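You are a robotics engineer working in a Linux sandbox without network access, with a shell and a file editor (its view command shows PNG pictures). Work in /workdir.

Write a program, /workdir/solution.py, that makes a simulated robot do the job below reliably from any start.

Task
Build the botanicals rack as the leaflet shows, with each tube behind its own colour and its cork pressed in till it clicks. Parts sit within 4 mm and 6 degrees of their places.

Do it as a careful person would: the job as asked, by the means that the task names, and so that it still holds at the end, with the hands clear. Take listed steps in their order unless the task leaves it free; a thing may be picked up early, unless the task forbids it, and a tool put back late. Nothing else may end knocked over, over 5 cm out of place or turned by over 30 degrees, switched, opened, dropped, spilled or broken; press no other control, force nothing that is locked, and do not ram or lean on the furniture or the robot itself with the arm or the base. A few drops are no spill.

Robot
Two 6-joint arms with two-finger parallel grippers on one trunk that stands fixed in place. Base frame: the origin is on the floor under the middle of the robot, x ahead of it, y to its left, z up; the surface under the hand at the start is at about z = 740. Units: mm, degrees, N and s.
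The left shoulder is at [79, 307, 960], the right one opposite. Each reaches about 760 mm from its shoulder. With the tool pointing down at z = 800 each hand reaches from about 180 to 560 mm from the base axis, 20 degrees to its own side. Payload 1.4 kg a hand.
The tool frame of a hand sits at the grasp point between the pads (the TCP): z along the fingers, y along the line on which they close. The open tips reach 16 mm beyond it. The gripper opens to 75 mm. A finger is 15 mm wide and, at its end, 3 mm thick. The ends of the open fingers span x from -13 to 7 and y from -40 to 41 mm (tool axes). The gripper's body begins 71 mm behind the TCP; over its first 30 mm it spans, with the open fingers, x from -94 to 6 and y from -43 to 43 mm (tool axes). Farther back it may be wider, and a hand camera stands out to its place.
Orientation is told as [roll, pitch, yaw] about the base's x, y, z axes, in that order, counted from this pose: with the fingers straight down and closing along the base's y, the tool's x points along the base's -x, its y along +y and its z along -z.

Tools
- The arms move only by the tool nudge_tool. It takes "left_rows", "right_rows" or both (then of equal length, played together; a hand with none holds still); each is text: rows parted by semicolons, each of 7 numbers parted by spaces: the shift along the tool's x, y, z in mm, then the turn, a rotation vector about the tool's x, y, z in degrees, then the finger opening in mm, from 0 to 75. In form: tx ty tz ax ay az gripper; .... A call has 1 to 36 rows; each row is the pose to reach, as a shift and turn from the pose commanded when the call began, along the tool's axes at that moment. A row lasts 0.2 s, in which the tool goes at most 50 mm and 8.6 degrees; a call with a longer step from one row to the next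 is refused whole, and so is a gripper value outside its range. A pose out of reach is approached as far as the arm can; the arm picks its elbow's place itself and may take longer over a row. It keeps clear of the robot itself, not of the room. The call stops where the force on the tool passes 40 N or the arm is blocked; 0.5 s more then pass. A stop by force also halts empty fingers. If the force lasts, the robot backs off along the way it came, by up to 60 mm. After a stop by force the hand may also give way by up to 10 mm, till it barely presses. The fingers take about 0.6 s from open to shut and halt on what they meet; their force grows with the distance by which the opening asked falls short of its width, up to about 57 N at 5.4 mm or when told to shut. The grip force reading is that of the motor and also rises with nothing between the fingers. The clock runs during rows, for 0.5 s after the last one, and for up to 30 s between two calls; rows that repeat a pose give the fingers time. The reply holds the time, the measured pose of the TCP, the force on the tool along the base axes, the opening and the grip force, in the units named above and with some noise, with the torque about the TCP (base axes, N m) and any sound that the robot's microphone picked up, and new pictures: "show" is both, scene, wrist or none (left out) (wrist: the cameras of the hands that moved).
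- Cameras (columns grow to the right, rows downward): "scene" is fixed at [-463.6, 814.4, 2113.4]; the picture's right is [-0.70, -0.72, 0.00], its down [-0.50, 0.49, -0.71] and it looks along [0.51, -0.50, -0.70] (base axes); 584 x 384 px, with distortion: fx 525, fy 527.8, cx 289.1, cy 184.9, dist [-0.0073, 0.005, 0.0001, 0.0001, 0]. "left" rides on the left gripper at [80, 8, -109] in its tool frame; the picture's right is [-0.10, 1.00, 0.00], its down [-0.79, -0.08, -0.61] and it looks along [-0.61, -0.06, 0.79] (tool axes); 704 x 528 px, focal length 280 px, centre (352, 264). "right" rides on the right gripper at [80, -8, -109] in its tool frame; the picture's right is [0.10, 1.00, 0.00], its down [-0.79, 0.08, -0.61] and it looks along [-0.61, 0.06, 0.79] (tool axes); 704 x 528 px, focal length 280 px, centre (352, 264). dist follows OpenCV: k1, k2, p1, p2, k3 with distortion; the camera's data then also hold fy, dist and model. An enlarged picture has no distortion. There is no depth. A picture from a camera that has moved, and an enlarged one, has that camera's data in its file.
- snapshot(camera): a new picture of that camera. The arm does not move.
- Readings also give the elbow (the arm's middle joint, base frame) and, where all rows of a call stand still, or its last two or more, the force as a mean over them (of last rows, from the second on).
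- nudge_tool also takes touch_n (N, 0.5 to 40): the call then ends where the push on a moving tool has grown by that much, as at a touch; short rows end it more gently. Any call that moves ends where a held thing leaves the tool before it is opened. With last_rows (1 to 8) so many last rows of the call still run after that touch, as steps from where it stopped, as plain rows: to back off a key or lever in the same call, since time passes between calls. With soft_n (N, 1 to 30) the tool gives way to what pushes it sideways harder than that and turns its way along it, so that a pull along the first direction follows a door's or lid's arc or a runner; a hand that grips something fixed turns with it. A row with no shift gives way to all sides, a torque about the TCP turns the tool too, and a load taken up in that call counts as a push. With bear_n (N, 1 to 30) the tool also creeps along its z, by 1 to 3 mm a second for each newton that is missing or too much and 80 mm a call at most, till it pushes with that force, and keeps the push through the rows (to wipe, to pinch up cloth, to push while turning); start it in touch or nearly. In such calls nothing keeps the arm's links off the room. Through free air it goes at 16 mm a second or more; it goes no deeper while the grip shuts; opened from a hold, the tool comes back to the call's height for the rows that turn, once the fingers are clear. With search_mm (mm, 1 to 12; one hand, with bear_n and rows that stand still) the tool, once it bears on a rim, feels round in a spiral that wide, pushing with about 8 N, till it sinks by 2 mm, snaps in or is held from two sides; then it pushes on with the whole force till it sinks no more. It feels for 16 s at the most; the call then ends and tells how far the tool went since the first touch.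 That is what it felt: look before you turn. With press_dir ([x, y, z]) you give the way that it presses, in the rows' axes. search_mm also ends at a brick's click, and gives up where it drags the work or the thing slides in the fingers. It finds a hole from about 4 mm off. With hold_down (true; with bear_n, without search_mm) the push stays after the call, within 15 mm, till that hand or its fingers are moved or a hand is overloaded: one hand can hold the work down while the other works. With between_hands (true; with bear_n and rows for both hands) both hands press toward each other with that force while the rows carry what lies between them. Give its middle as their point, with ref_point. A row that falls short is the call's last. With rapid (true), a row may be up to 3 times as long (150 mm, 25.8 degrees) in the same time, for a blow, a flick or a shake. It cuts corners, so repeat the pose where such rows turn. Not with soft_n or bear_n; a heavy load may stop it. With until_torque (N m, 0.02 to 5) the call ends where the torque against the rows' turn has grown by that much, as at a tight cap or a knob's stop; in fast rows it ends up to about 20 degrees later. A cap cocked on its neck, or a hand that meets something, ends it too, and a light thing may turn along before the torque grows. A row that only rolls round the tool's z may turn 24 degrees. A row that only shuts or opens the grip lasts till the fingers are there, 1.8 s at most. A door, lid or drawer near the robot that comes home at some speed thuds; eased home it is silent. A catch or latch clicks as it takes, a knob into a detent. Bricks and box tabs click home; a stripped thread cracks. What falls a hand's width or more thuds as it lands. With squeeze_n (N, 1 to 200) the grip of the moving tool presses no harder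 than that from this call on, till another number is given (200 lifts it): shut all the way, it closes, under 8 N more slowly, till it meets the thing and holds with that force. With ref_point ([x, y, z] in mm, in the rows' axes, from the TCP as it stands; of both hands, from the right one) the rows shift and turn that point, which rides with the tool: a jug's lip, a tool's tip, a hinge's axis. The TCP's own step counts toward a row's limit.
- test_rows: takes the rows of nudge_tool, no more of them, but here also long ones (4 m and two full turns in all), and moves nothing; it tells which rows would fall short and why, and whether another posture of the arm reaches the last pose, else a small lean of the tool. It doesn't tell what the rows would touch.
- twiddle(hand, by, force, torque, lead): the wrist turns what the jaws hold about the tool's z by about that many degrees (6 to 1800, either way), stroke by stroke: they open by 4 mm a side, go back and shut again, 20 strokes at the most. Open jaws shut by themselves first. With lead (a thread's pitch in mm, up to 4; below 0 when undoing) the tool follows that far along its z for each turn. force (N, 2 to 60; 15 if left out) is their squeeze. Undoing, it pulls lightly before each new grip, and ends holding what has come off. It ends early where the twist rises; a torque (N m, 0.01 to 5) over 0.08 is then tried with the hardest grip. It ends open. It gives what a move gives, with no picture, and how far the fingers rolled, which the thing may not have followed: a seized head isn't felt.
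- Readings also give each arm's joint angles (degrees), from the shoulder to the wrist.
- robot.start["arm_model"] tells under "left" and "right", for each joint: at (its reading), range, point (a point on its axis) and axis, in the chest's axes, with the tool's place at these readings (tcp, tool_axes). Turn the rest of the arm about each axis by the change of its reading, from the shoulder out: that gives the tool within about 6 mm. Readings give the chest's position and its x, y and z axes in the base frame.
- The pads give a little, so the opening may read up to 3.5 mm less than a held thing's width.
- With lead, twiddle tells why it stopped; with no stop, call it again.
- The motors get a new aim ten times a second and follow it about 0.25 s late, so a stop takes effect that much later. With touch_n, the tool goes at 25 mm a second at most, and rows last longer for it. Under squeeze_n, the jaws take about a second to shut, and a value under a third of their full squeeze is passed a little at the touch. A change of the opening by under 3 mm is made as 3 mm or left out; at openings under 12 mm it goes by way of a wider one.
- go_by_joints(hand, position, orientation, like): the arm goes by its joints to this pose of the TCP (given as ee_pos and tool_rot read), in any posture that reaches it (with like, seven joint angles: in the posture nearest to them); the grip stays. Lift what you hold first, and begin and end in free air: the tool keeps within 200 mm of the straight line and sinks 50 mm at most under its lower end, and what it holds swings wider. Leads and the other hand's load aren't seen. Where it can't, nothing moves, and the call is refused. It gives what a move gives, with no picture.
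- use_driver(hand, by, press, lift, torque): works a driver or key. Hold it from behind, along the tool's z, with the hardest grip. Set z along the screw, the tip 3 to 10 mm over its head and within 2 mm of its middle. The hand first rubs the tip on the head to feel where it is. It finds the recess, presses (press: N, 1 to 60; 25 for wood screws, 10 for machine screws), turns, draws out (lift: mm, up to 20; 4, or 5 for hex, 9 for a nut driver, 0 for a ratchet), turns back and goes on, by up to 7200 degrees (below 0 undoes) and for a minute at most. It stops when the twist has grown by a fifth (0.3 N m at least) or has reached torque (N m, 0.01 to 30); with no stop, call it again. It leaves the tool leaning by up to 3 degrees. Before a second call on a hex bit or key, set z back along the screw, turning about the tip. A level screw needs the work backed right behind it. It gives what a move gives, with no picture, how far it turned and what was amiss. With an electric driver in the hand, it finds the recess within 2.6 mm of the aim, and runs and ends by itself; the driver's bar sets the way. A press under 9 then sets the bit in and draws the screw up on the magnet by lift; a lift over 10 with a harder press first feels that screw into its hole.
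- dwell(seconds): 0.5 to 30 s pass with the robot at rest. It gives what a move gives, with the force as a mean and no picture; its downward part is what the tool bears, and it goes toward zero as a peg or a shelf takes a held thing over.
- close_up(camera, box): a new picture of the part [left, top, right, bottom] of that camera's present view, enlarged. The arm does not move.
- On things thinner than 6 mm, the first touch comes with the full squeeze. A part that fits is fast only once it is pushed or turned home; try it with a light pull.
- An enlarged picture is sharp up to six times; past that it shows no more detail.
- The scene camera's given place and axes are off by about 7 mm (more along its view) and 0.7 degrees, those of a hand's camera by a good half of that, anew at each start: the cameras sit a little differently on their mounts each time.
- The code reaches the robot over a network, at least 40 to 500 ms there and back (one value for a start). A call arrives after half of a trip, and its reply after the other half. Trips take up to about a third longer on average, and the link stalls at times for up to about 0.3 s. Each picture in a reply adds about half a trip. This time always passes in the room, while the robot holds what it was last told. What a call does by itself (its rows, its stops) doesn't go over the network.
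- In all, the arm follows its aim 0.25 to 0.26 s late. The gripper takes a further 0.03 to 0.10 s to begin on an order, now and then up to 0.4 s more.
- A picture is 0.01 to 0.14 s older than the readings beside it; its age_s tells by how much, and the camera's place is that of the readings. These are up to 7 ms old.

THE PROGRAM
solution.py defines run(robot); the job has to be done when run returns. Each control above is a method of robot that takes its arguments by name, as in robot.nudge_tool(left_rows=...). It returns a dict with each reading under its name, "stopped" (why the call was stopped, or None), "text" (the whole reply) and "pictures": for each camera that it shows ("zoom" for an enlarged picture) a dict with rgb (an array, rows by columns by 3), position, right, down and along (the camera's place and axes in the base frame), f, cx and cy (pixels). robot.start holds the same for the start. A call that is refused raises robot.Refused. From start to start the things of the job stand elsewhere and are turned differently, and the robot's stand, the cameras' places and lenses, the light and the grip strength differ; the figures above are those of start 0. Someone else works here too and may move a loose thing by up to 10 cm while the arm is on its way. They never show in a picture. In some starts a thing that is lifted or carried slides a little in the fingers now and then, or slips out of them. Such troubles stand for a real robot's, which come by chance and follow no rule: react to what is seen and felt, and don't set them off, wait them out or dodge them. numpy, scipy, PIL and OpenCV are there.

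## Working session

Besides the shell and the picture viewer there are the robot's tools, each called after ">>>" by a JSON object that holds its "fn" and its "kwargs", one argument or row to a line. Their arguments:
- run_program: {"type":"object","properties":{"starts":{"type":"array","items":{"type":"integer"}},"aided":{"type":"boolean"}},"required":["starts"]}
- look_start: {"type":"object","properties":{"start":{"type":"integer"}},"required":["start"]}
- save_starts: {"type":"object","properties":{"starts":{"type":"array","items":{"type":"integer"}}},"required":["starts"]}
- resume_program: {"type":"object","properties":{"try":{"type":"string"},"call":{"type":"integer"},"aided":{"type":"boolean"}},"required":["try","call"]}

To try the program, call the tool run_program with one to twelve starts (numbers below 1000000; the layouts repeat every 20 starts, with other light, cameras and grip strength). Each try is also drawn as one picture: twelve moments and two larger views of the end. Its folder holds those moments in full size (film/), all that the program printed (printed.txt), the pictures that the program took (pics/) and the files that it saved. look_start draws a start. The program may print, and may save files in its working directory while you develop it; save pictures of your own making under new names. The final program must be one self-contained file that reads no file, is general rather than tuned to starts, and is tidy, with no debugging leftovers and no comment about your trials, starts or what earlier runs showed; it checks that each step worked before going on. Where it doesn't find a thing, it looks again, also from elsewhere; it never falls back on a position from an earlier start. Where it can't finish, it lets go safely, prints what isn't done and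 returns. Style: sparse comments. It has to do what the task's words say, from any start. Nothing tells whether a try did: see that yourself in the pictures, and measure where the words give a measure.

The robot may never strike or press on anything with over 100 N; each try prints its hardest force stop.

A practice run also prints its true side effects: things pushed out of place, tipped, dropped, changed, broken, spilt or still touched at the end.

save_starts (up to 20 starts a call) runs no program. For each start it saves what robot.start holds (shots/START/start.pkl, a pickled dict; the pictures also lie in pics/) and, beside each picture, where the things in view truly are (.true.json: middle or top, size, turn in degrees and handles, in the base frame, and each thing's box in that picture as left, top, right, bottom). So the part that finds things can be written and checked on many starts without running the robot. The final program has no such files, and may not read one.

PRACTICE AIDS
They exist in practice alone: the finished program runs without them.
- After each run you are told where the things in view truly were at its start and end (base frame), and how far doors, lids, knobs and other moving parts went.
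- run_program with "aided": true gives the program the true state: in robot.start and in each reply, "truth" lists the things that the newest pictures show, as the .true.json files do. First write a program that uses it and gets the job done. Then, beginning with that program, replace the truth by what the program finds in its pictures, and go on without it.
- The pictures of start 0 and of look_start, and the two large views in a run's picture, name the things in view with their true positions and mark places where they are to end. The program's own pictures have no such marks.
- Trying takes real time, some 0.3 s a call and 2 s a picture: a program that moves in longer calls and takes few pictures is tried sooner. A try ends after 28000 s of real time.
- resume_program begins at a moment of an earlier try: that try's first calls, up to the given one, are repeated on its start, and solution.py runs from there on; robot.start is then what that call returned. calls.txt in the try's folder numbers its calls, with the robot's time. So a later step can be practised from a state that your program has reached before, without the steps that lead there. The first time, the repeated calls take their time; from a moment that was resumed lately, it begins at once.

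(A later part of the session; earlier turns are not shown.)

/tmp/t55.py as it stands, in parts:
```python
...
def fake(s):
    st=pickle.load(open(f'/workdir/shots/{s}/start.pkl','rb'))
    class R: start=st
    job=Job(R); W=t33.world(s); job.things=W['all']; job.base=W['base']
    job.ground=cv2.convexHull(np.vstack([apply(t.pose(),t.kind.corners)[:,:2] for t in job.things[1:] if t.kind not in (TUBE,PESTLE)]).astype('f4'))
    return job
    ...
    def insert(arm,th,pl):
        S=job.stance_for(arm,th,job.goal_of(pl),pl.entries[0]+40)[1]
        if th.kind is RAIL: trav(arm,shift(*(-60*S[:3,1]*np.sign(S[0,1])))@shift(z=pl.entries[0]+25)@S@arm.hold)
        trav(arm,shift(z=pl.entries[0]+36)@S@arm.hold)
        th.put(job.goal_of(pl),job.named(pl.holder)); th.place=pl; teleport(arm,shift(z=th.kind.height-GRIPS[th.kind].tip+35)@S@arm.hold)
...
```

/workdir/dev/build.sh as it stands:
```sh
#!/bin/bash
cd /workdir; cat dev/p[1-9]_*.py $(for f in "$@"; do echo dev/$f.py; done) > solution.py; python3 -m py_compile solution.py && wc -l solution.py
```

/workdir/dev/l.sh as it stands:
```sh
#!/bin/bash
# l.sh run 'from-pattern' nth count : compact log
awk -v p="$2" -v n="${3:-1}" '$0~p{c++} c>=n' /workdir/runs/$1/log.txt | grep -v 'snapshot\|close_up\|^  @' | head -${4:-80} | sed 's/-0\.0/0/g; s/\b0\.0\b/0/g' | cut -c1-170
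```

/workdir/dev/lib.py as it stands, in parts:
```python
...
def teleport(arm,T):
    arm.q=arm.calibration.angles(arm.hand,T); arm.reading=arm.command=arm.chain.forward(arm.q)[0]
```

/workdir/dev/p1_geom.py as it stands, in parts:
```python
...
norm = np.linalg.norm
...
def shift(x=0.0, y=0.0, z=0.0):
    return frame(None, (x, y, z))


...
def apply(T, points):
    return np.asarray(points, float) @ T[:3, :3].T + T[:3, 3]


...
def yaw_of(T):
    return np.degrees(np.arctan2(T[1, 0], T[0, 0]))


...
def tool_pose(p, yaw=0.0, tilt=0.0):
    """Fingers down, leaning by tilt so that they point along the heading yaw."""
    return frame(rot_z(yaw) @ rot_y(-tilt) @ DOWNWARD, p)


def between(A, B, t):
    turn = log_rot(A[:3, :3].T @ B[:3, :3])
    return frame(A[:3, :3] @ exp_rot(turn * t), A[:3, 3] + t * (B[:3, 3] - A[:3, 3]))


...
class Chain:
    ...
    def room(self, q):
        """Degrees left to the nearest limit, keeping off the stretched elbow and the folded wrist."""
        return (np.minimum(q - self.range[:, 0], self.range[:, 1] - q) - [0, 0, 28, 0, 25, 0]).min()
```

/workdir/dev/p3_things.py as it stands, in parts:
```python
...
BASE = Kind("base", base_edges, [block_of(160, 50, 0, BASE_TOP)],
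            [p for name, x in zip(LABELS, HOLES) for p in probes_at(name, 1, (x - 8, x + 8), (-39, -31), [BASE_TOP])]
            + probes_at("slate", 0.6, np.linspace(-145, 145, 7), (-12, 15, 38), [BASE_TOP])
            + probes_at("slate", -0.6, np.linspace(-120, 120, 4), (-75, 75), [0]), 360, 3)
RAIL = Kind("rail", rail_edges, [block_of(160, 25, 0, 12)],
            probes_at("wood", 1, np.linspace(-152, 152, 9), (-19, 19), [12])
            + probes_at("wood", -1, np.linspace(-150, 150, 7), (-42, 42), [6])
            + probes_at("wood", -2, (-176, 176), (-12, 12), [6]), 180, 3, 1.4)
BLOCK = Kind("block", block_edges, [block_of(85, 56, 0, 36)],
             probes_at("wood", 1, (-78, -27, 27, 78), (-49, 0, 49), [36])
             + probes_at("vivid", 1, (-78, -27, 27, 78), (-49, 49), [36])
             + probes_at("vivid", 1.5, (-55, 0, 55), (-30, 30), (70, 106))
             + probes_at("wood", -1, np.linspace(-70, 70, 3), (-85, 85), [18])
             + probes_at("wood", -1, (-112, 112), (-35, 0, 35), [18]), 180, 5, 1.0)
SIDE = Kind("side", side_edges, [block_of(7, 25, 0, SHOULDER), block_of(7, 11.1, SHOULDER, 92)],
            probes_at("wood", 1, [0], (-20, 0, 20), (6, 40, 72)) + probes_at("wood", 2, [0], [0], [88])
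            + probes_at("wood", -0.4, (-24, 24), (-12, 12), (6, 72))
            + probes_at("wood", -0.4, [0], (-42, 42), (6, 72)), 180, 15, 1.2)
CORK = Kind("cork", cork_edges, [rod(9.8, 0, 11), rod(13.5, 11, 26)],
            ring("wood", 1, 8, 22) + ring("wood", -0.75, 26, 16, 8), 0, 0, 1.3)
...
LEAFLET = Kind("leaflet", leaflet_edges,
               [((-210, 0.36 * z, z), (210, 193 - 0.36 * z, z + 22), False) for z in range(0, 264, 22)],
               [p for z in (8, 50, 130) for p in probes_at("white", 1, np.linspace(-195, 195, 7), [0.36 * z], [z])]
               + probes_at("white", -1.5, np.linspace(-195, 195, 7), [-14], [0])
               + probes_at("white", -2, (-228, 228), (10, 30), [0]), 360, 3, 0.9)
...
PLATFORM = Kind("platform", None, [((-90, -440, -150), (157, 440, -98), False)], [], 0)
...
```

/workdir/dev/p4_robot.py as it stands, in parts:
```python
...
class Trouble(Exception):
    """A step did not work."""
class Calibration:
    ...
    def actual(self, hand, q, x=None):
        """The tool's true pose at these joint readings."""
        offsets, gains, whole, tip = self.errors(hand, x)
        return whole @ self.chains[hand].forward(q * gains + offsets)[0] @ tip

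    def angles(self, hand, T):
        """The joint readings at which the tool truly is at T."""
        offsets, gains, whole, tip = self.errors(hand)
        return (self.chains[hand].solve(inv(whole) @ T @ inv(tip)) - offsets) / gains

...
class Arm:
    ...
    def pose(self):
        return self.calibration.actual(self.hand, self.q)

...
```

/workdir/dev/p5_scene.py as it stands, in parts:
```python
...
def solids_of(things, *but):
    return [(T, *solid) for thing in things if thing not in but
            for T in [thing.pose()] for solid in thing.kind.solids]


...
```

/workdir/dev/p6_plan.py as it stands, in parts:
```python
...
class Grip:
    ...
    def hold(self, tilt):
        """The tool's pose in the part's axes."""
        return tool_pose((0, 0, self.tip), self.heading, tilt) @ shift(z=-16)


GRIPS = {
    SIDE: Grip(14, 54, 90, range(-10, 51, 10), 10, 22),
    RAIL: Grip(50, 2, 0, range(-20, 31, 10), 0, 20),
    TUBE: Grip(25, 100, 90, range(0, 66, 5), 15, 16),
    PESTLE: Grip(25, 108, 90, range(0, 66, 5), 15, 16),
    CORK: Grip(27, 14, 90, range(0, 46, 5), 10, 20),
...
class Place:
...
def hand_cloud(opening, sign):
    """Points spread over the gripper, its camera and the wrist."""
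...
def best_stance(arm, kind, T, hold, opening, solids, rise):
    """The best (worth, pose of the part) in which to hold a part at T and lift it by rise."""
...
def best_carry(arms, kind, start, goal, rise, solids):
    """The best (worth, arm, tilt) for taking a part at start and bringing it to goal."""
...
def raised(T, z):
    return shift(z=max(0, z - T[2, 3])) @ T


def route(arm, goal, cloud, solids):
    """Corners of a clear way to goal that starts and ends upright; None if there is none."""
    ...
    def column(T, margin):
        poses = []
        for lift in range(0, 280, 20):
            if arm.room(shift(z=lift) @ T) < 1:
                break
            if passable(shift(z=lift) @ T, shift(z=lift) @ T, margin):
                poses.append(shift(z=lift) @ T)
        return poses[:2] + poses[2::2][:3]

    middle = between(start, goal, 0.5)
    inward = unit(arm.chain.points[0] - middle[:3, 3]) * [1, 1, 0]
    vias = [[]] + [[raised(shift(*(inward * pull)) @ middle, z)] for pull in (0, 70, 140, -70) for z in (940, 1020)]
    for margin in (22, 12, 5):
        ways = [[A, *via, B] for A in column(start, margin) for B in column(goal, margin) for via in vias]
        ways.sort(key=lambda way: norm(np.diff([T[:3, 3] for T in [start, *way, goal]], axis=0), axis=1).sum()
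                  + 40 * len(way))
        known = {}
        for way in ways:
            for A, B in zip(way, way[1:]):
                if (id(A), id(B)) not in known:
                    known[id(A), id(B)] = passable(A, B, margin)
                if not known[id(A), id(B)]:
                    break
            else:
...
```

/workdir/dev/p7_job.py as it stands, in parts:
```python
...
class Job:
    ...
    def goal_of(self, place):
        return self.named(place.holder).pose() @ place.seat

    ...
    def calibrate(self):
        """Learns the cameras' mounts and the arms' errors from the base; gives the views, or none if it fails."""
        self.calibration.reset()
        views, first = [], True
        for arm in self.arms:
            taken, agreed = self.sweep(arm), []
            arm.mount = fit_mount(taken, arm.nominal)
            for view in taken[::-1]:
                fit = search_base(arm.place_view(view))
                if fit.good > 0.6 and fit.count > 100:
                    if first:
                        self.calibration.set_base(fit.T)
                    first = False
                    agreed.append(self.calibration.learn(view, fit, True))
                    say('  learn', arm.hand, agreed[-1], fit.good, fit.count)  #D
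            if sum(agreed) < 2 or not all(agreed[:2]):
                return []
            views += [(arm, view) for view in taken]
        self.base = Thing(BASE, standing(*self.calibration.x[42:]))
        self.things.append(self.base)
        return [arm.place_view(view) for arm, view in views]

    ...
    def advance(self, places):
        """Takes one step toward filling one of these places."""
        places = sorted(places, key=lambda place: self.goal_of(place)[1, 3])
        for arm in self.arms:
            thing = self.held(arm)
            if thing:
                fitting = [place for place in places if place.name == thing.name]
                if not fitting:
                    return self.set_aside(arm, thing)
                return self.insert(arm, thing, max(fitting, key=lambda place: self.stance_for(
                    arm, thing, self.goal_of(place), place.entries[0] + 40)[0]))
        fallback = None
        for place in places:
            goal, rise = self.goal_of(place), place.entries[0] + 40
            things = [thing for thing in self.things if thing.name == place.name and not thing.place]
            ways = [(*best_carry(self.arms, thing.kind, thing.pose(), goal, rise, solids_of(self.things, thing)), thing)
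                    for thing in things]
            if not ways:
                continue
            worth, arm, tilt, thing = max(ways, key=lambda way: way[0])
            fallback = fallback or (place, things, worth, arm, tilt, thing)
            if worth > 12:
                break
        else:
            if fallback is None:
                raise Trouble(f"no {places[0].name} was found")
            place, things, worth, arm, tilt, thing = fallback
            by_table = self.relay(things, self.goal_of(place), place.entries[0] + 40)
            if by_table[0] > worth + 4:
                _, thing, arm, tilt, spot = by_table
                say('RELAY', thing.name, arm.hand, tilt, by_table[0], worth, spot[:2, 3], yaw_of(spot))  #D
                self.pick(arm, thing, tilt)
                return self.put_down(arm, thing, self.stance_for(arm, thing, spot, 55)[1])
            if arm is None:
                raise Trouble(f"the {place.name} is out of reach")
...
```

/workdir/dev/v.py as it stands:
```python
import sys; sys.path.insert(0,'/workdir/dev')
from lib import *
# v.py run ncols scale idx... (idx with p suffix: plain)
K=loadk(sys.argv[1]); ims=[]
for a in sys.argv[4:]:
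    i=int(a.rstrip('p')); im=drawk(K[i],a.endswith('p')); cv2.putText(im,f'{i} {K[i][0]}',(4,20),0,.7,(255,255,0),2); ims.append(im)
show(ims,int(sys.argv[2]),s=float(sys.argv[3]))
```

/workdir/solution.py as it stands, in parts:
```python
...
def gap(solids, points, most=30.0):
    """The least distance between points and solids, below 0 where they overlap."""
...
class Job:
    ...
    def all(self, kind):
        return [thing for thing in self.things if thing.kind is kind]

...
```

```bash
cd /workdir; cat > /tmp/t60.py <<'E'
import sys; sys.path.insert(0,'/workdir/dev'); sys.path.insert(0,'/tmp')
from t55 import *
for s in (4,14):
    job=fake(s)
    for t in job.things: print(t.name, t.pose()[:3,3], yaw_of(t.pose()).round()) if t.kind in (SIDE,BASE,RAIL,BLOCK,PLATFORM) else None
    arm=job.arms[1]
    teleport(arm,tool_pose((250,-400,1020),-20))
    for th in job.all(SIDE):
      for tilt in (-10,0,10):
        g=GRIPS[SIDE]; hold=g.hold(tilt); w,S=best_stance(arm,SIDE,th.pose(),hold,g.width+g.slack,solids_of(job.things,th),60)
        if S is None: continue
        G=shift(z=68)@S@hold
        print(tilt,w,G[:3,3],yaw_of(G),[round(arm.room(shift(z=z)@G)) for z in range(0,280,40)],[round(gap(solids_of(job.things),apply(shift(z=z)@G,hand_cloud(40,-1)))) for z in range(0,280,40)], route(arm,G,hand_cloud(40,-1),solids_of(job.things)) is not None, arm.calibration.angles('right',G))
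print(arm.chain.range, arm.q)
E
python3 /tmp/t60.py
```

```text
platform [  0.   0. 960.] 0.0
base [ 413. -100.  740.] -70.0
rail [ 259. -154.  740.] -89.0
block [ 423.67 -395.5   740.  ] -83.0
side [350. 120. 740.] -130.0
side [267. 159. 740.] -104.0
0 11.850610047613014 [267. 159. 878.] -14.000000000000014 [7, -16, -16, -18, -22, -25, -28] [30, 30, 30, 30, 30, 30, 30] False [ 70.72  59.    39.64  81.35  90.   -95.28]
10 10.452166557090102 [264.3  159.67 877.76] 166.0 [2, -16, -16, -17, -20, -23, -26] [30, 30, 30, 30, 30, 30, 30] True [64.43 62.6  31.62 83.75 99.8  78.26]
platform [  0.   0. 960.] 0.0
base [434.  -8. 740.] -95.0
rail [320. -39. 740.] -88.0
block [ 356.33 -349.5   740.  ] -83.0
side [303. 160. 740.] -97.0
side [267. 230. 740.] -69.0
-10 14.376486213929613 [300.24 160.34 877.76] -7.000000000000004 [12, 0, -16, -16, -19, -22, -25] [30, 30, 30, 30, 30, 30, 30] False [  70.24   57.78   44.42   75.57   99.74 -102.97]
0 8.865540797966423 [303. 160. 878.] -7.000000000000004 [0, -16, -16, -18, -21, -25, -28] [30, 30, 30, 30, 30, 30, 30] False [  66.82   64.15   29.8    86.05   89.99 -106.2 ]
[[-148.  173.]
 [ -88.  118.]
 [   2.  175.]
 [ -88.   88.]
 [   2.  178.]
 [-118.  118.]] [-26.44  -2.4   97.86  84.54  90.    -6.46]
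```

```bash
cd /workdir; python3 - <<'E'
p='dev/p6_plan.py'; s=open(p).read()
s=s.replace("""    vias = [[]] + [[raised(shift(*(inward * pull)) @ middle, z)] for pull in (0, 70, 140, -70) for z in (940, 1020)]
    for margin in (22, 12, 5):
        ways = [[A, *via, B] for A in column(start, margin) for B in column(goal, margin) for via in vias]
""","""    vias = [[]] + [[raised(shift(*(inward * pull)) @ middle, z)] for pull in (0, 70, 140, -70) for z in (940, 1020)]
    for margin in (22, 12, 5):
        ends = list(itertools.product(column(start, margin), column(goal, margin)))
        ways = [[A, *via, B] for A, B in ends for via in vias + [by_joints(A, B)]]
""")
s=s.replace("""    middle = between(start, goal, 0.5)
""","""    def by_joints(A, B):
        a, b = (arm.calibration.angles(arm.hand, T) for T in (A, B))
        return [arm.calibration.actual(arm.hand, a + t * (b - a)) for t in (0.25, 0.5, 0.75)]

    middle = between(start, goal, 0.5)
""")
open(p,'w').write(s)
E
python3 /tmp/t55.py 4 & python3 /tmp/t55.py 14; wait
cat > /tmp/t61.py <<'E'
import sys; sys.path.insert(0,'/workdir/dev'); sys.path.insert(0,'/tmp')
from t55 import *
for s in map(int,sys.argv[1:]):
    job=fake(s)
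    print(s,*['%s %d %d %d;'%(t.name,*t.pose()[:2,3], yaw_of(t.pose())) for t in job.things if t.kind in (SIDE,BASE,RAIL,BLOCK,LEAFLET)], 'corks',*['%d,%d'%(*t.pose()[:2,3],) for t in job.all(CORK)])
E
python3 /tmp/t61.py $(seq 0 19)
```

```text
4 r0 l10 r0 r15 r15 r15 r20 r20 r20 l30 l25 l15 l10 r30 10
14 r-10 l0 r10 r15 r20 r25 r35 r45 l25 l20 l15 l15 l10 r25 11
0 base 469 -28 -102; rail 324 -119 94; block 507 -369 -111; side 399 212 -101; side 338 322 -100; corks 337,188 569,173 431,274 485,176 508,226
1 leaflet 537 21 -94; base 406 -49 -96; rail 278 -20 -92; block 430 -354 -102; side 323 171 -79; side 325 299 -63; corks 421,175 344,225 487,331 470,166 559,265
2 base 478 29 71; rail 322 -136 -93; block 517 -258 -109; side 315 246 -109; side 361 323 -79; corks 435,241 445,298 459,423 575,306 522,286
3 base 424 -121 89; rail 273 -135 71; block 448 -462 -84; side 235 138 -94; side 248 189 -95; corks 301,73 358,105 322,236 531,114 425,181
4 base 413 -100 -70; rail 259 -154 -89; block 423 -395 -83; side 350 120 -130; side 267 159 -104; corks 525,171 332,186 381,281 432,207 480,277
5 base 465 38 -84; rail 326 18 -80; block 400 -272 -99; side 412 266 -88; side 316 324 -83; corks 470,236 576,238 497,383 613,155 523,275
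6 base 494 -12 -122; rail 322 11 92; block 417 -359 -91; side 357 220 -79; side 404 295 -66; corks 428,194 476,227 600,361 566,218 544,337
7 base 366 -41 -95; rail 231 -35 -94; block 335 -339 -54; side 253 161 -108; side 305 266 -67; corks 319,210 401,174 376,345 481,259 316,155
8 base 482 -58 -92; rail 343 -44 -95; block 384 -356 -83; side 345 181 -116; side 329 243 -96; corks 403,173 440,225 445,352 476,163 540,184
9 base 500 30 74; rail 335 -46 -89; block 463 -257 -114; side 380 263 -58; side 393 314 -77; corks 377,187 459,259 504,401 607,273 560,362
10 base 470 -48 -85; rail 330 -15 -88; block 522 -339 -117; side 394 198 -68; side 346 273 -115; corks 515,163 449,254 522,330 554,225 522,277
11 base 460 -34 -81; rail 317 7 87; block 405 -353 -98; side 324 231 -63; side 331 283 -94; corks 583,146 606,240 394,248 474,183 442,290
12 base 426 6 -103; rail 269 11 -91; block 400 -279 -119; side 292 216 -106; side 267 276 -103; corks 430,207 362,255 512,387 451,257 401,328
13 base 499 6 89; rail 347 -22 -82; block 494 -326 -100; side 346 202 -106; side 333 274 -78; corks 575,249 381,332 589,328 472,261 484,360
14 base 434 -8 -95; rail 320 -39 -88; block 356 -349 -83; side 303 160 -97; side 267 230 -69; corks 532,217 401,202 521,322 405,276 456,294
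15 base 494 -17 -68; rail 324 -116 86; block 466 -296 -87; side 381 192 -117; side 355 312 -100; corks 460,193 435,248 374,356 620,191 620,275
16 base 505 -3 -90; rail 356 15 -90; block 380 -360 -90; side 335 220 -106; side 405 254 -81; corks 422,140 478,249 399,333 579,203 648,196
17 leaflet 583 -16 -94; base 460 -48 86; rail 289 -88 -84; block 489 -359 -101; side 319 110 -84; side 345 228 -89; corks 314,151 414,207 433,304 530,152 461,185
18 base 520 -49 91; rail 340 -57 78; block 426 -340 -86; side 294 178 -117; side 341 315 -61; corks 527,169 378,183 402,264 585,222 479,255
19 base 505 13 -85; rail 348 10 -100; block 447 -287 -89; side 340 258 -74; side 376 364 -89; corks 409,223 353,206 576,240 500,248 470,322
```

```bash
cd /workdir; python3 - <<'E'
p='dev/p7_job.py'; s=open(p).read()
s=s.replace("""        places = sorted(places, key=lambda place: self.goal_of(place)[1, 3])
        for arm in self.arms:
""","""        for arm in self.arms:
""")
s=s.replace("""        fallback = None
        for place in places:
            goal, rise = self.goal_of(place), place.entries[0] + 40
            things = [thing for thing in self.things if thing.name == place.name and not thing.place]
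            ways = [(*best_carry(self.arms, thing.kind, thing.pose(), goal, rise, solids_of(self.things, thing)), thing)
                    for thing in things]
            if not ways:
                continue
""","""        loose = [thing for thing in self.things if not thing.place and any(thing.name == p.name for p in places)]
        if not loose:
            raise Trouble(f"no {places[0].name} was found")
        source, fallback = np.mean([thing.pose() for thing in loose], 0), None
        for place in sorted(places, key=lambda place: -norm((self.goal_of(place) - source)[:3, 3])):
            goal, rise = self.goal_of(place), place.entries[0] + 40
            things = [thing for thing in loose if thing.name == place.name]
            ways = [(*best_carry(self.arms, thing.kind, thing.pose(), goal, rise, solids_of(self.things, thing)), thing)
                    for thing in things]
            if not ways:
                continue
""")
s=s.replace("""            if fallback is None:
                raise Trouble(f"no {places[0].name} was found")
""","")
open(p,'w').write(s)
E
python3 /tmp/t55.py 0 1 2 3 4 5 6 7 8 9 > /tmp/a.txt & python3 /tmp/t55.py 10 11 12 13 14 15 16 17 18 19 > /tmp/b.txt; wait; cat /tmp/a.txt /tmp/b.txt
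```

```text
0 l10 l10 (340,100,-80) r10 r20 r40 r35 r25 r20 r20 r25 l25 l25 l20 l20 r25 12
1 r30 l10 r10 r25 r20 r20 r15 r15 l25 l20 l15 l15 l10 r20 12
2 l10 l0 (370,70,-100) r10 l30 r45 r35 r30 r20 r20 l25 l25 l20 l20 l20 r65 12
3 r10 l0 r0 r20 r15 r15 r15 r15 r10 r10 r30 l30 l25 r30 11
4 r0 l10 r0 r20 r15 r15 r15 r15 r20 l30 l25 l15 l10 r30 9
5 l10 l10 (370,100,180) r20 l20 r45 r40 r35 r30 r25 l25 l20 l15 l10 l25 r30 13
6 l30 l20 r20 r45 r40 r35 r25 r20 l30 l30 l25 l25 l30 r20 9
7 r10 l0 r0 r20 r20 r15 r15 r15 l20 l15 l10 l10 l15 r15 13
8 l10 l10 (400,-20,180) r10 r20 r35 r30 r25 r20 r20 r30 l35 l30 l25 l20 r30 11
9 r50 l20 r30 r45 r40 r35 r25 r20 l30 l30 l25 l25 l20 l60 10
10 r40 l10 r20 r35 r30 r25 r20 r20 l35 l30 l25 l20 l15 r30 9
11 r40 l10 r20 r35 r30 r25 r20 r20 l35 l30 l20 l15 l20 r30 9
12 l0 l-10 (340,70,-160) r10 r10 r40 r30 r25 r20 r20 l20 l15 l15 l10 l10 r20 14
13 l10 l10 (400,10,180) r10 l30 r40 r35 r30 r25 no brown was found 5
14 r-10 l0 r10 r35 r30 r25 r20 r20 l25 l20 l15 l15 l10 r25 11
15 l10 l10 (340,100,-60) r20 l30 r35 r35 r30 r30 r30 l40 l30 l25 l15 l15 r30 12
16 l10 l10 (400,220,-40) r40 r30 r45 NOWAY r40 r35 r30 r25 r25 l30 l25 l20 l30 r30 12
17 r10 l10 r10 r30 r25 r20 r20 r15 r15 l35 l30 l25 l20 r45 11
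18 l20 l10 (280,100,180) r10 r30 r35 r35 r30 r25 r25 r25 l45 l40 l35 l30 r50 12
19 l10 l10 (400,-20,180) r10 l30 r45 r40 r35 r35 r30 r30 l30 l25 l20 l15 r30 12
```

```bash
cd /workdir; dev/build.sh dbg
```

```text
1835 solution.py
```

>>> {"fn": "run_program", "kwargs": {
  "starts": [1,0],
  "aided": true
}}

```text
start 1: the program ran to its end; ended at 669 s after 387 calls; force stops 0; side effects: none; picture: runs/023_start1/film.png
truly, at the start (base frame, mm): slate rack base middle [406.0, -49.0, 752.0], turned -96.0 degrees; rack side middle [323.0, 171.0, 786.0], turned -79.0 degrees; rack side middle [325.0, 299.0, 786.0], turned -63.0 degrees; holed rail middle [278.0, -20.0, 746.0], turned -92.0 degrees; juniper tube middle [459.0, -361.0, 807.0], turned -102.0 degrees; coriander tube middle [412.0, -295.0, 807.0], turned -102.0 degrees; pink pepper tube middle [448.0, -415.0, 807.0], turned -102.0 degrees; lemon peel tube middle [389.0, -402.0, 807.0], turned -102.0 degrees; cardamom tube middle [401.0, -348.0, 807.0], turned -102.0 degrees; pestle middle [471.0, -307.0, 813.0], turned -102.0 degrees; cork middle [421.0, 175.0, 753.0], turned -99.0 degrees; cork middle [344.0, 225.0, 753.0], turned -81.0 degrees; cork middle [487.0, 331.0, 753.0], turned 104.0 degrees; cork middle [470.0, 166.0, 753.0], turned -98.0 degrees; cork middle [559.0, 265.0, 753.0], turned -75.0 degrees; leaflet middle [633.0, 15.0, 873.0], turned -94.0 degrees
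truly, at the end (base frame, mm): slate rack base middle [406.0, -49.0, 752.0], turned -96.0 degrees; rack side middle [391.0, -189.0, 796.0], turned 84.0 degrees; rack side middle [504.0, 67.0, 786.0], turned -20.0 degrees; holed rail middle [278.0, -20.0, 746.0], turned -92.0 degrees; juniper tube middle [459.0, -361.0, 807.0], turned -102.0 degrees; coriander tube middle [412.0, -295.0, 807.0], turned -102.0 degrees; pink pepper tube middle [448.0, -415.0, 807.0], turned -102.0 degrees; lemon peel tube middle [389.0, -402.0, 807.0], turned -102.0 degrees; cardamom tube middle [401.0, -348.0, 807.0], turned -102.0 degrees; pestle middle [471.0, -307.0, 813.0], turned -102.0 degrees; cork middle [421.0, 175.0, 753.0], turned -99.0 degrees; cork middle [344.0, 225.0, 753.0], turned -81.0 degrees; cork middle [487.0, 331.0, 753.0], turned 104.0 degrees; cork middle [470.0, 166.0, 753.0], turned -98.0 degrees; cork middle [559.0, 265.0, 753.0], turned -75.0 degrees; filling block middle [430.0, -355.0, 758.0], turned -102.0 degrees
Trouble: the side is not down in its place
Trouble: the side does not go in
Trouble: the side does not go in
Trouble: the side does not go in
Not done: the side is not in its place on the base.
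Not done: the rail is not in its place on the base.
Not done: the blue is not in its place on the base.
Not done: the brown is not in its place on the base.
Not done: the pink is not in its place on the base.
Not done: the yellow is not in its place on the base.
Not done: the green is not in its place on the base.
Not done: the cork is not in its place on the blue.
Not done: the cork is not in its place on the brown.
Not done: the cork is not in its place on the pink.
Not done: the cork is not in its place on the yellow.
Not done: the cork is not in its place on the green.
Not done: the white is not in its place on the base.

start 0: the program ran to its end; ended at 43 s after 27 calls; force stops 0; side effects: none; picture: runs/023_start0/film.png
truly, at the start (base frame, mm): slate rack base middle [469.0, -28.0, 752.0], turned -102.0 degrees; rack side middle [399.0, 212.0, 786.0], turned -101.0 degrees; rack side middle [338.0, 322.0, 786.0], turned -100.0 degrees; holed rail middle [324.0, -119.0, 746.0], turned 94.0 degrees; juniper tube middle [536.0, -380.0, 807.0], turned -111.0 degrees; coriander tube middle [499.0, -307.0, 807.0], turned -111.0 degrees; pink pepper tube middle [516.0, -431.0, 807.0], turned -111.0 degrees; lemon peel tube middle [460.0, -410.0, 807.0], turned -111.0 degrees; cardamom tube middle [479.0, -359.0, 807.0], turned -111.0 degrees; pestle middle [555.0, -328.0, 813.0], turned -111.0 degrees; cork middle [337.0, 188.0, 753.0], turned -62.0 degrees; cork middle [569.0, 173.0, 753.0], turned 175.0 degrees; cork middle [431.0, 274.0, 753.0], turned -100.0 degrees; cork middle [485.0, 176.0, 753.0], turned -85.0 degrees; cork middle [508.0, 226.0, 753.0], turned -76.0 degrees; curing dish middle [372.0, -785.0, 758.0],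 turned -90.0 degrees
truly, at the end (base frame, mm): slate rack base middle [469.0, -28.0, 752.0], turned -102.0 degrees; rack side middle [399.0, 212.0, 786.0], turned -101.0 degrees; rack side middle [338.0, 322.0, 786.0], turned -100.0 degrees; holed rail middle [324.0, -119.0, 746.0], turned 94.0 degrees; juniper tube middle [536.0, -380.0, 807.0], turned -111.0 degrees; coriander tube middle [499.0, -307.0, 807.0], turned -111.0 degrees; pink pepper tube middle [516.0, -431.0, 807.0], turned -111.0 degrees; lemon peel tube middle [460.0, -410.0, 807.0], turned -111.0 degrees; cardamom tube middle [479.0, -359.0, 807.0], turned -111.0 degrees; pestle middle [555.0, -328.0, 813.0], turned -111.0 degrees; cork middle [337.0, 188.0, 753.0], turned -62.0 degrees; cork middle [569.0, 173.0, 753.0], turned 175.0 degrees; cork middle [431.0, 274.0, 753.0], turned -100.0 degrees; cork middle [485.0, 176.0, 753.0], turned -85.0 degrees; cork middle [508.0, 226.0, 753.0], turned -76.0 degrees; filling block middle [507.0, -369.0, 758.0], turned -111.0 degrees
Trouble: no clear way for the hand
Trouble: no clear way for the hand
Trouble: no clear way for the hand
Trouble: no clear way for the hand
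Trouble: no clear way for the hand
Not done: the side is not in its place on the base.
Not done: the side is not in its place on the base.
Not done: the rail is not in its place on the base.
Not done: the blue is not in its place on the base.
Not done: the brown is not in its place on the base.
Not done: the pink is not in its place on the base.
Not done: the yellow is not in its place on the base.
Not done: the green is not in its place on the base.
Not done: the cork is not in its place on the blue.
Not done: the cork is not in its place on the brown.
Not done: the cork is not in its place on the pink.
Not done: the cork is not in its place on the yellow.
Not done: the cork is not in its place on the green.
Not done: the white is not in its place on the base.
```

```bash
cd /workdir; grep -v 'snapshot\|close_up\|^  @\|find\|tube' runs/023_start0/log.txt | cut -c1-200 | head -50; echo; grep -v '^ #\|^  @\|find\|  tube\|settle\|TRUE' runs/023_start1/log.txt | cut -c1-150 | head -120
```

```text
CK 0 True
travel right [250.0 -400.0 1020.0]
   TRUE slate rack base [469.0 -28.0 752.0] -102.00 [740.0, 764.0]
   TRUE rack side [399.0 212.0 786.0] -101.00 [740.0, 832.0]
   TRUE rack side [338.0 322.0 786.0] -100.00 [740.0, 832.0]
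   TRUE holed rail [324.0 -119.0 746.0] 94.00 [740.0, 752.0]
   TRUE pestle [555.0 -328.0 813.0] -111.00 [745.0, 882.0]
   TRUE cork [337.0 188.0 753.0] -62.00 [740.0, 766.0]
   TRUE cork [569.0 173.0 753.0] 175.00 [740.0, 766.0]
   TRUE cork [431.0 274.0 753.0] -100.00 [740.0, 766.0]
   TRUE cork [485.0 176.0 753.0] -85.00 [740.0, 766.0]
   TRUE cork [508.0 226.0 753.0] -76.00 [740.0, 766.0]
   TRUE filling block [507.0 -369.0 758.0] -111.00 [740.0, 776.0]
 #1 r 10 [19.4 183.6 -61.1 -1.0 0.1 19.8 75.0]  -> [250.8 -399.8 1020.8] F [0.1 0.0 -0.4] w 75.00  
travel left [250.0 400.0 1020.0]
 #2 l 8 [42.9 -11.1 -60.8 1.0 -0.4 -20.3 75.0]  -> [250.2 401.2 1019.5] F [0.7 -0.3 -0.9] w 75.00  
 #3 l 8 [5.1 -73.2 11.2 -0.3 -0.2 20.5 75.0]  -> [270.7 328.9 1011.8] F [0.4 0.0 0.3] w 75.00  
 #5 l 8 [-140.9 0.3 12.2 -0.5 -7.7 -5.1 75.0]  -> [410.6 329.2 998.1] F [-1.3 -0.4 -0.2] w 75.00  
   TRUE leaflet [726.0 75.0 873.0] -94.00 [740.0, 1005.0]
 #7 l 9 [6.8 -161.9 12.9 5.8 -4.0 29.8 75.0]  -> [419.3 170.6 984.2] F [-1.3 0.8 0.2] w 75.00  
 #9 l 9 [-52.2 -171.0 37.1 -3.6 -13.1 -9.8 75.0]  -> [400.4 -12.2 960.6] F [-0.4 1.0 -0.8] w 75.00  
 #11 l 11 [55.0 58.2 -43.7 10.7 19.5 38.8 75.0]  -> [349.6 61.3 973.7] F [0.4 -0.9 0.6] w 75.00  
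 #13 l 13 [68.1 -47.5 -19.9 -4.3 1.5 -55.1 75.0]  -> [271.2 90.1 989.1] F [1.9 -0.4 0.1] w 75.00  
  learn left True 0.90 448
  learn left True 0.88 517
  learn left True 0.89 526
  learn left True 0.89 521
  learn left True 0.91 348
  learn left True 0.90 451
travel left [250.0 400.0 1020.0]
 #15 l 13 [9.4 307.6 -31.9 -0.2 4.2 -20.5 75.0]  -> [257.6 398.3 1022.5] F [-0.4 -1.1 -0.9] w 75.00  
 #16 r 8 [3.9 71.1 10.8 0.4 -0.3 -20.4 75.0]  -> [270.1 -330.0 1009.9] F [0.8 -0.4 2.2] w 75.00  
 #18 r 8 [-141.3 0.8 11.6 -0.1 -7.8 5.4 75.0]  -> [408.0 -328.9 998.9] F [-1.8 0.2 -0.5] w 75.00  
 #20 r 9 [5.4 160.4 14.0 -5.2 -4.1 -29.9 75.0]  -> [421.6 -168.0 986.0] F [-1.2 0.4 -1.2] w 75.00  
 #22 r 9 [-49.6 170.8 38.8 3.6 -12.7 9.9 75.0]  -> [398.3 8.9 960.4] F [-1.1 -0.4 -0.3] w 75.00  
 #24 r 11 [53.0 -56.9 -44.0 -10.7 19.2 -38.7 75.0]  -> [349.8 -60.6 974.9] F [-0.7 0.5 -2.0] w 75.00  
 #26 r 13 [68.4 47.2 -19.6 4.2 1.6 55.2 75.0]  -> [272.3 -90.1 988.2] F [1.5 0.4 -0.8] w 75.00  
  learn right True 0.84 395
  learn right True 0.83 510
  learn right True 0.89 431
  learn right True 0.83 526
  learn right True 0.97 424
  learn right True 0.87 503
  base 0.83 2078 [0.2 0.1 0.1 0.0 -0.3 0.2]
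CK 27 False
PLAN side left 10 24.86
TROUBLE no clear way for the hand
CK 27 True
TROUBLE no clear way for the hand
CK 27 True

CK 0 True
travel right [250.0 -400.0 1020.0]
travel left [250.0 400.0 1020.0]
  learn left True 1.00 500
  learn left True 1.00 468
  learn left True 1.00 414
  learn left True 1.00 526
  learn left True 1.00 218
  learn left True 1.00 483
travel left [250.0 400.0 1020.0]
  learn right True 0.89 469
  learn right True 0.98 493
  learn right True 1.00 289
  learn right True 0.89 516
  learn right True 0.93 416
  learn right True 0.99 493
  base 0.94 1949 [-0.2 0.0 0.0 0.0 -0.2 0.6]
CK 27 False
PLAN side left 10 23.92
travel right [250.0 -400.0 1020.0]
travel left [309.0 173.0 878.0]
  stand side 0.74 149 [0.0 -0.1 0.2 0.4 0.8 -0.2]
  close side 0.82 278 [-0.7 0.2 -0.7 1.1 1.3 2.1]
grasp miss [-0.5 0.5 0.7] 13.00
travel left [406.0 92.0 869.0]
  rack 1.00 401 [0.0 -0.1 -0.1 -0.4 -0.8 0.3]
  rack 1.00 538 [-0.1 -0.0 -0.0 0.0 -0.0 -0.0]
  held 0.74 87 [0.3 0.1 0.4 -0.2 -0.0 0.8]
  at 36 [-0.2 0.3 -0.4 -0.1 0.4 49.5]
  rack 1.00 375 [0.1 0.0 0.1 -0.7 0.6 -0.2]
  rack 1.00 498 [-0.0 0.0 0.0 -0.0 -0.0 0.0]
  held 0.75 173 [0.3 0.1 0.4 -0.2 -0.0 0.9]
  at 20 [-0.1 -0.1 -0.2 0.8 -1.1 31.7]
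  rack 1.00 340 [0.1 0.0 -0.1 0.3 -0.4 -0.1]
  rack 1.00 444 [-0.0 0.0 0.0 -0.0 -0.0 0.0]
  held 0.82 256 [0.5 -0.5 0.5 1.0 0.3 -1.8]
  at 9 [0.5 0.0 -0.1 -0.9 -0.8 24.7]
   creep [-0.9 -0.8 24.7] [-0.6 0.1 -1.3] 0.64 
   creep [-0.5 0.6 22.8] [-0.7 -0.4 -2.5] 1.00 
   creep [-0.6 0.4 20.0] [-0.1 -0.6 -2.7] 1.12 
   creep [-1.0 -0.4 15.8] [0.7 -0.5 -1.5] 0.71 
   creep [-1.0 -0.5 15.3] [0.6 0.3 -4.0] 1.84 
   creep [-1.1 -0.3 12.9] [0.6 0.6 -4.6] 2.19 
   creep [-1.0 -0.8 7.7] [1.2 1.2 -2.3] 1.19 
   creep [-0.3 -0.7 4.0] [1.1 1.5 -1.6] 0.91 
   creep [-0.3 -0.7 2.4] [1.6 1.8 -3.0] 1.55 
   creep [-0.3 -0.7 2.2] [1.5 2.5 -5.8] 2.83 
OPEN side [0.3 0.0] [-0.7 0.2 2.8]
  rack 0.97 532 [0.0 -0.1 0.0 0.7 0.3 0.4]
SEATED side 0.81 240 [1.3 -0.1 -0.6 -0.2 -1.2 5.6]
TROUBLE the side is not down in its place
CK 66 True
travel left [250.0 400.0 1020.0]
travel left [250.0 400.0 1020.0]
  base 0.74 1747 [0.1 -0.1 -0.0 0.5 0.8 -1.7]
  check rail 1.00 [0.0 0.1 -0.1 -1.0 -0.7 0.2]
  check block 1.00 [-0.0 0.1 -0.1 0.2 1.1 -1.4]
  check side 0.98 [0.1 -0.0 -0.2 -0.4 0.9 0.1]
  check cork 0.97 [-0.0 0.0 -0.0 -2.7 -1.3 -0.5]
  check cork 0.94 [-0.0 -0.0 0.0 2.0 1.6 -1.0]
  check cork 0.90 [0.0 -0.0 -0.0 -0.9 -1.7 -0.5]
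  check cork 0.89 [-0.0 -0.0 -0.0 -1.2 1.4 -0.3]
  check cork 0.95 [-0.0 0.0 0.0 -0.6 -1.4 0.5]
CK 92 False
PLAN side right 30 20.43
travel right [400.0 93.0 891.0]
  stand side 0.81 88 [-0.1 0.0 1.1 0.2 -2.9 -1.5]
  close side 0.63 174 [-1.3 0.1 -0.1 -0.5 1.6 -1.3]
grasp miss [0.4 0.4 0.7] 13.30
travel right [397.0 92.0 871.0] [372.0 -186.0 867.0]
  rack 0.93 391 [0.2 0.1 0.1 -0.3 2.7 -0.0]
  rack 0.92 537 [-0.0 -0.0 -0.0 0.2 -0.2 0.2]
  held 0.93 67 [0.1 2.0 0.0 -2.1 0.4 4.3]
  at 36 [-2.3 -0.3 -0.2 -1.3 -2.0 48.1]
  rack 0.95 366 [-0.1 -0.0 0.1 -0.9 -0.6 -0.2]
  rack 0.95 490 [0.0 -0.0 -0.0 0.1 -0.2 0.1]
  held 0.96 133 [0.2 1.9 -0.0 -2.0 0.5 4.3]
  at 20 [0.1 -0.2 -0.2 0.9 0.0 33.6]
  rack 0.93 369 [-0.1 0.1 -0.1 0.5 0.6 -0.3]
  rack 0.92 490 [0.0 -0.1 -0.1 0.1 -0.2 0.1]
  held 0.96 199 [0.2 1.7 -0.1 -1.9 0.5 4.2]
  at 9 [-0.3 -0.1 0.2 -0.9 -2.1 22.8]
   creep [-0.9 -2.1 22.8] [-0.1 -0.0 -1.4] 1.33 
   creep [-2.4 -0.8 19.3] [0.9 -0.3 -0.8] 0.61 
   creep [-0.8 -0.6 16.0] [1.0 0.1 -0.5] 0.50 
   creep [-0.1 0.6 13.3] [0.7 -0.6 -0.8] 0.52 
   creep [0.1 0.9 13.0] [1.2 -1.0 -3.5] 3.00 
   creep [0.1 1.3 12.8] [1.1 -1.9 -6.3] 5.43 
   creep [-0.7 1.0 12.8] [1.6 -3.0 -6.3] 4.84 1
   creep [-0.8 1.0 12.5] [2.8 -4.7 -6.0] 3.51 2
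   creep [-0.3 1.3 12.6] [4.0 -5.2 -6.1] 3.23 3
   creep [-0.2 1.3 12.6] [4.4 -4.4 -6.1] 3.53 4
   creep [-0.2 1.3 12.6] [2.8 -4.1 -6.1] 3.69 5
   creep [-0.6 1.2 12.4] [1.8 -5.1 -5.9] 3.13 6
   creep [-1.5 1.0 12.6] [1.4 -7.5 -6.0] 2.22 7
   creep [-1.3 0.9 12.2] [2.2 -7.9 -5.6] 1.43 8
   creep [-1.2 1.1 12.1] [4.3 -8.4 -7.5] 3.03 9
   creep [-0.8 1.4 12.1] [6.3 -7.9 -7.5] 2.69 10
   creep [-0.5 1.4 12.1] [7.5 -7.9 -7.5] 2.46 11
   creep [-0.0 1.6 11.9] [7.3 -6.6 -7.3] 2.81 12
   creep [0.1 1.6 12.0] [7.2 -4.6 -7.4] 3.79 13
   creep [-0.0 2.0 12.3] [5.6 -3.3 -7.7] 4.92 14
   creep [0.1 2.3 12.3] [3.6 -2.9 -6.7] 4.22 15
   creep [-0.7 2.2 12.4] [2.1 -4.6 -6.9] 4.11 16
   creep [-1.6 1.3 12.4] [1.0 -6.3 -6.8] 3.49 17
   creep [-1.9 0.9 12.0] [0.1 -7.3 -6.4] 2.70 18
   creep [-1.8 0.8 11.8] [0.6 -7.6 -6.2] 2.23 19
   creep [-1.8 0.7 11.9] [2.3 -8.1 -6.3] 1.89 20
   creep [-1.1 1.2 11.9] [4.2 -8.5 -8.2] 3.64 21
   creep [-0.6 1.4 11.8] [5.7 -8.2 -8.1] 3.19 22
   creep [-0.5 1.6 11.9] [7.5 -8.4 -8.3] 3.17 23
   creep [-0.1 1.8 11.9] [7.3 -8.2 -8.3] 3.17 24
   creep [-0.1 1.9 11.9] [8.0 -6.8 -8.3] 3.68 25
   creep [0.1 1.9 11.9] [7.4 -4.3 -8.3] 4.77 26
   creep [0.5 2.5 12.3] [7.5 -2.7 -7.8] 5.20 27
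   creep [0.2 4.3 12.5] [6.4 -1.9 -7.0] 4.91 28
   creep [0.2 4.6 12.6] [3.8 -1.6 -6.1] 4.31 29
   creep [0.1 4.7 12.5] [2.1 -2.2 -6.0] 4.11 30
   creep [-1.3 4.1 12.6] [1.2 -4.3 -6.1] 3.53 31
   creep [-1.8 3.2 12.5] [-0.6 -6.1 -5.9] 2.85 32
```

```bash
cd /workdir; grep -n 'TRUE rack side\|^  @\|TROUBLE\|CAUGHT\|OPEN\|SEATED\|PLAN\|CK' runs/023_start1/log.txt | cut -c1-100 | awk '{printf "%s | ", $0} END{print ""}' | sed 's/  */ /g' | cut -c1-6000
```

```text
1:CK 0 True | 4: TRUE rack side [323.0 171.0 786.0] -79.00 [740.0, 832.0] | 5: TRUE rack side [325.0 299.0 786.0] -63.00 [740.0, 832.0] | 86:CK 27 False | 87:PLAN side left 10 23.92 | 93: @0 stand | 102: @1 close | 110: TRUE rack side [319.0 173.0 821.0] -80.00 [775.0, 868.0] | 113: TRUE rack side [421.0 90.0 845.0] -97.00 [799.0, 891.0] | 120: @2 held | 122: TRUE rack side [422.0 88.0 831.0] -96.00 [785.0, 877.0] | 125: TRUE rack side [420.0 89.0 827.0] -96.00 [781.0, 873.0] | 135: @3 held | 137: TRUE rack side [421.0 90.0 818.0] -96.00 [772.0, 864.0] | 145: @4 held | 148: TRUE rack side [422.0 90.0 816.0] -96.00 [770.0, 862.0] | 151: TRUE rack side [422.0 90.0 813.0] -96.00 [767.0, 859.0] | 154: TRUE rack side [421.0 90.0 809.0] -96.00 [763.0, 855.0] | 159: TRUE rack side [421.0 90.0 807.0] -96.00 [760.0, 853.0] | 162: TRUE rack side [421.0 90.0 801.0] -96.00 [755.0, 847.0] | 165: TRUE rack side [421.0 90.0 797.0] -96.00 [751.0, 843.0] | 176:OPEN side [0.3 0.0] [-0.7 0.2 2.8] | 181:SEATED side 0.81 240 [1.3 -0.1 -0.6 -0.2 -1.2 5.6] | 182: @5 seated | 183:TROUBLE the side is not down in its place | 184:CK 66 True | 222:CK 92 False | 223:PLAN side right 30 20.43 | 227: @6 stand | 234: @7 close | 244: TRUE rack side [418.0 87.0 841.0] -96.00 [795.0, 888.0] | 246: TRUE rack side [391.0 -188.0 844.0] -97.00 [798.0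, 890.0] | 253: @8 held | 255: TRUE rack side [393.0 -189.0 832.0] -97.00 [785.0, 879.0] | 258: TRUE rack side [391.0 -190.0 829.0] -97.00 [783.0, 876.0] | 266: @9 held | 268: TRUE rack side [389.0 -188.0 819.0] -96.00 [772.0, 865.0] | 276: @10 held | 279: TRUE rack side [391.0 -187.0 816.0] -96.00 [769.0, 862.0] | 282: TRUE rack side [391.0 -188.0 812.0] -96.00 [766.0, 859.0] | 285: TRUE rack side [392.0 -189.0 809.0] -97.00 [763.0, 856.0] | 293: @11 blocked | 346: TRUE rack side [392.0 -191.0 809.0] -95.00 [762.0, 856.0] | 349: TRUE rack side [394.0 -190.0 809.0] -96.00 [762.0, 856.0] | 379: TRUE rack side [390.0 -191.0 820.0] -96.00 [773.0, 868.0] | 381:TROUBLE the side does not go in | 382:CK 162 True | 384: TRUE rack side [388.0 -192.0 837.0] -96.00 [789.0, 884.0] | 386: TRUE rack side [260.0 -397.0 994.0] -111.00 [942.0, 1047.0] | 409:CK 176 False | 419: @12 held | 421: TRUE rack side [420.0 89.0 831.0] -96.00 [785.0, 877.0] | 429: @13 held | 431: TRUE rack side [422.0 91.0 822.0] -97.00 [776.0, 868.0] | 441: @14 held | 446: TRUE rack side [421.0 89.0 811.0] -97.00 [765.0, 857.0] | 451: TRUE rack side [423.0 90.0 810.0] -97.00 [764.0, 856.0] | 457: @15 blocked | 508: TRUE rack side [422.0 88.0 809.0] -97.00 [763.0, 856.0] | 515: TRUE rack side [424.0 88.0 810.0] -97.00 [764.0, 856.0] | 522: TRUE rack side [425.0 90.0 810.0] -97.00 [764.0, 856.0] | 544: TRUE rack side [422.0 86.0 817.0] -97.00 [770.0, 864.0] | 546:TROUBLE the side does not go in | 547:CK 236 True | 549: TRUE rack side [421.0 85.0 834.0] -97.00 [787.0, 880.0] | 551: TRUE rack side [259.0 -400.0 993.0] -111.00 [940.0, 1045.0] | 574:CK 250 False | 578: TRUE rack side [349.0 -265.0 821.0] -161.00 [775.0, 867.0] | 582: @16 held | 583: TRUE rack side [352.0 -266.0 795.0] -161.00 [748.0, 842.0] | 586: TRUE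 rack side [353.0 -266.0 792.0] -161.00 [746.0, 839.0] | 588: TRUE rack side [352.0 -266.0 790.0] -161.00 [743.0, 837.0] | 590: TRUE rack side [354.0 -265.0 788.0] -161.00 [741.0, 835.0] | 596: TRUE rack side [354.0 -264.0 786.0] -161.00 [740.0, 832.0] | 598:OPEN side [0.2 0.1] [1.2 0.3 3.5] | 601: @17 stand | 603:CK 264 False | 604:PLAN side right 10 22.01 | 608: @18 stand | 615: @19 close | 621: TRUE rack side [351.0 -264.0 821.0] -161.00 [775.0, 867.0] | 624: TRUE rack side [352.0 -264.0 843.0] -161.00 [796.0, 889.0] | 626: TRUE rack side [389.0 -189.0 847.0] 83.00 [801.0, 893.0] | 633: @20 held | 635: TRUE rack side [390.0 -188.0 831.0] 84.00 [784.0, 878.0] | 643: @21 held | 652: @22 held | 655: TRUE rack side [390.0 -189.0 817.0] 83.00 [770.0, 864.0] | 658: TRUE rack side [390.0 -189.0 815.0] 83.00 [769.0, 862.0] | 661: TRUE rack side [390.0 -190.0 812.0] 83.00 [765.0, 858.0] | 664: TRUE rack side [390.0 -190.0 810.0] 83.00 [763.0, 856.0] | 667: TRUE rack side [390.0 -189.0 806.0] 83.00 [759.0, 852.0] | 670: TRUE rack side [390.0 -189.0 803.0] 83.00 [756.0, 849.0] | 673: TRUE rack side [390.0 -189.0 800.0] 83.00 [753.0, 847.0] | 676: TRUE rack side [390.0 -189.0 797.0] 83.00 [750.0, 843.0] | 687:OPEN side [1.1 0.2] [-0.3 -0.1 0.3] | 692:SEATED side 0.83 192 [-0.4 -0.1 -0.2 0.4 -1.8 0.9] | 693: @23 seated | 694:CK 300 False | 695:PLAN side left 0 23.01 | 701: @24 stand | 708: @25 close | 714: TRUE rack side [323.0 300.0 821.0] -64.00 [775.0, 867.0] | 717: TRUE rack side [322.0 300.0 840.0] -64.00 [793.0, 886.0] | 719: TRUE rack side [421.0 88.0 845.0] -96.00 [798.0, 891.0] | 726: @26 held | 739: @27 held | 748: @28 held | 760: @29 blocked | 845:TROUBLE the side does not go in | 847: TRUE rack side [420.0 90.0 835.0] -95.00 [789.0, 881.0] | 849: TRUE rack side [503.0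 68.0 840.0] -20.00 [793.0, 887.0] | 851: TRUE rack side [503.0 68.0 820.0] -20.00 [774.0, 867.0] | 855: @30 held | 856: TRUE rack side [504.0 68.0 795.0] -20.00 [748.0, 841.0] | 859: TRUE rack side [503.0 68.0 792.0] -20.00 [745.0, 838.0] | 861: TRUE rack side [503.0 68.0 790.0] -20.00 [744.0, 837.0] | 864: TRUE rack side [505.0 67.0 788.0] -20.00 [741.0, 834.0] | 866: TRUE rack side [504.0 67.0 786.0] -20.00 [740.0, 833.0] | 872:OPEN side [0.1 -0.2] [-0.2 0.1 1.2] | 875: @31 stand | 
```

```bash
cd /workdir; python3 dev/v.py 023_start1 3 0.75 4 5 11 15 22 29; dev/l.sh 023_start1 'PLAN side left 0' 1 75 | grep -v '^ #'
```

```text
PLAN side left 0 23.01
travel right [250.0 -400.0 1020.0]
travel left [311.0 301.0 878.0]
  stand side 0.84 150 [0 -0.1 -0.2 0.7 0.1 0]
   settle [-0.7 0 0.8] 0.22
  close side 0.89 278 [-0.6 0.1 -0.2 0.9 1.0 2.6]
   settle [0.5 -0.1 0] 0.26
grasp miss [0.4 0.4 0.1] 13.00
   TRUE rack side [323.0 300.0 821.0] -64.00 [775.0, 867.0]
travel left [308.0 303.0 868.0] [409.0 92.0 870.0]
   TRUE rack side [322.0 300.0 840.0] -64.00 [793.0, 886.0]
   TRUE rack side [421.0 88.0 845.0] -96.00 [798.0, 891.0]
  rack 0.97 425 [-0.2 0 -0.1 -0.5 -2.8 -0.5]
  rack 0.98 553 [-0.1 0 0 0 0 0]
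  held 0.72 86 [0.1 0.2 0.4 -0.6 0 1.3]
  at 36 [0.2 -0.3 0.1 2.0 1.0 48.3]
   settle [-1.3 1.5 -2.2] 0.40
   settle [-0.1 -0.4 2.5] 0.49
   settle [0.2 -0.6 2.4] 0.54
  rack 0.99 402 [0 0 0.1 -0.8 0.5 0.4]
  rack 0.99 515 [0 0 0 0 0 0]
  held 0.84 172 [0.4 -1.0 0.7 1.4 0.4 -0.7]
  at 20 [1.0 -0.4 -0.9 0.4 -1.5 33.2]
   settle [1.2 -0.5 0.9] 0.42
  rack 0.96 369 [0 0 0.1 0 -0.3 -0.1]
  rack 0.97 477 [-0.1 0 0 0 0 0]
  held 0.83 258 [0.5 -1.0 0.7 1.4 0.4 -0.7]
  at 9 [-0.2 0 -0.3 -0.5 -1.3 22.2]
   creep [-0.5 -1.3 22.2] [-0.3 0.8 0] 06 
   creep [-0.6 -0.1 19.4] [0 0.4 -0.2] 0.11 
   creep [-0.1 1.1 17.9] [0 -0.5 -1.7] 0.68 
   creep [0.4 1.7 16.0] [-0.5 -1.7 -2.9] 1.22 
   creep [0.4 2.1 15.9] [-0.8 -3.1 -5.8] 2.47 
   creep [0.3 1.5 15.6] [-1.6 -4.7 -5.6] 2.19 1
   creep [0.2 1.5 15.4] [-1.2 -6.7 -7.4] 2.96 2
   creep [0.8 1.4 15.4] [-1.0 -7.0 -7.4] 2.97 3
   creep [0.8 1.3 15.4] [-1.3 -6.3 -7.4] 2.89 4
   creep [0.5 1.6 15.5] [-2.6 -6.7 -7.5] 2.90 5
   creep [-0.2 1.4 15.2] [-4.5 -7.4 -7.3] 2.61 6
   creep [-0.6 1.2 15.1] [-5.5 -7.6 -7.2] 2.50 7
   creep [-0.7 1.1 15.2] [-4.9 -7.8 -7.3] 2.58 8
   creep [-0.5 1.3 15.5] [-3.2 -7.8 -7.6] 2.74 9
   creep [0.4 0.7 15.2] [-1.5 -7.3 -7.3] 2.64 10
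   creep [0.7 0.6 15.2] [0.8 -6.8 -7.3] 2.75 11
   creep [1.2 1.0 15.3] [1.6 -5.1 -7.4] 2.78 12
```

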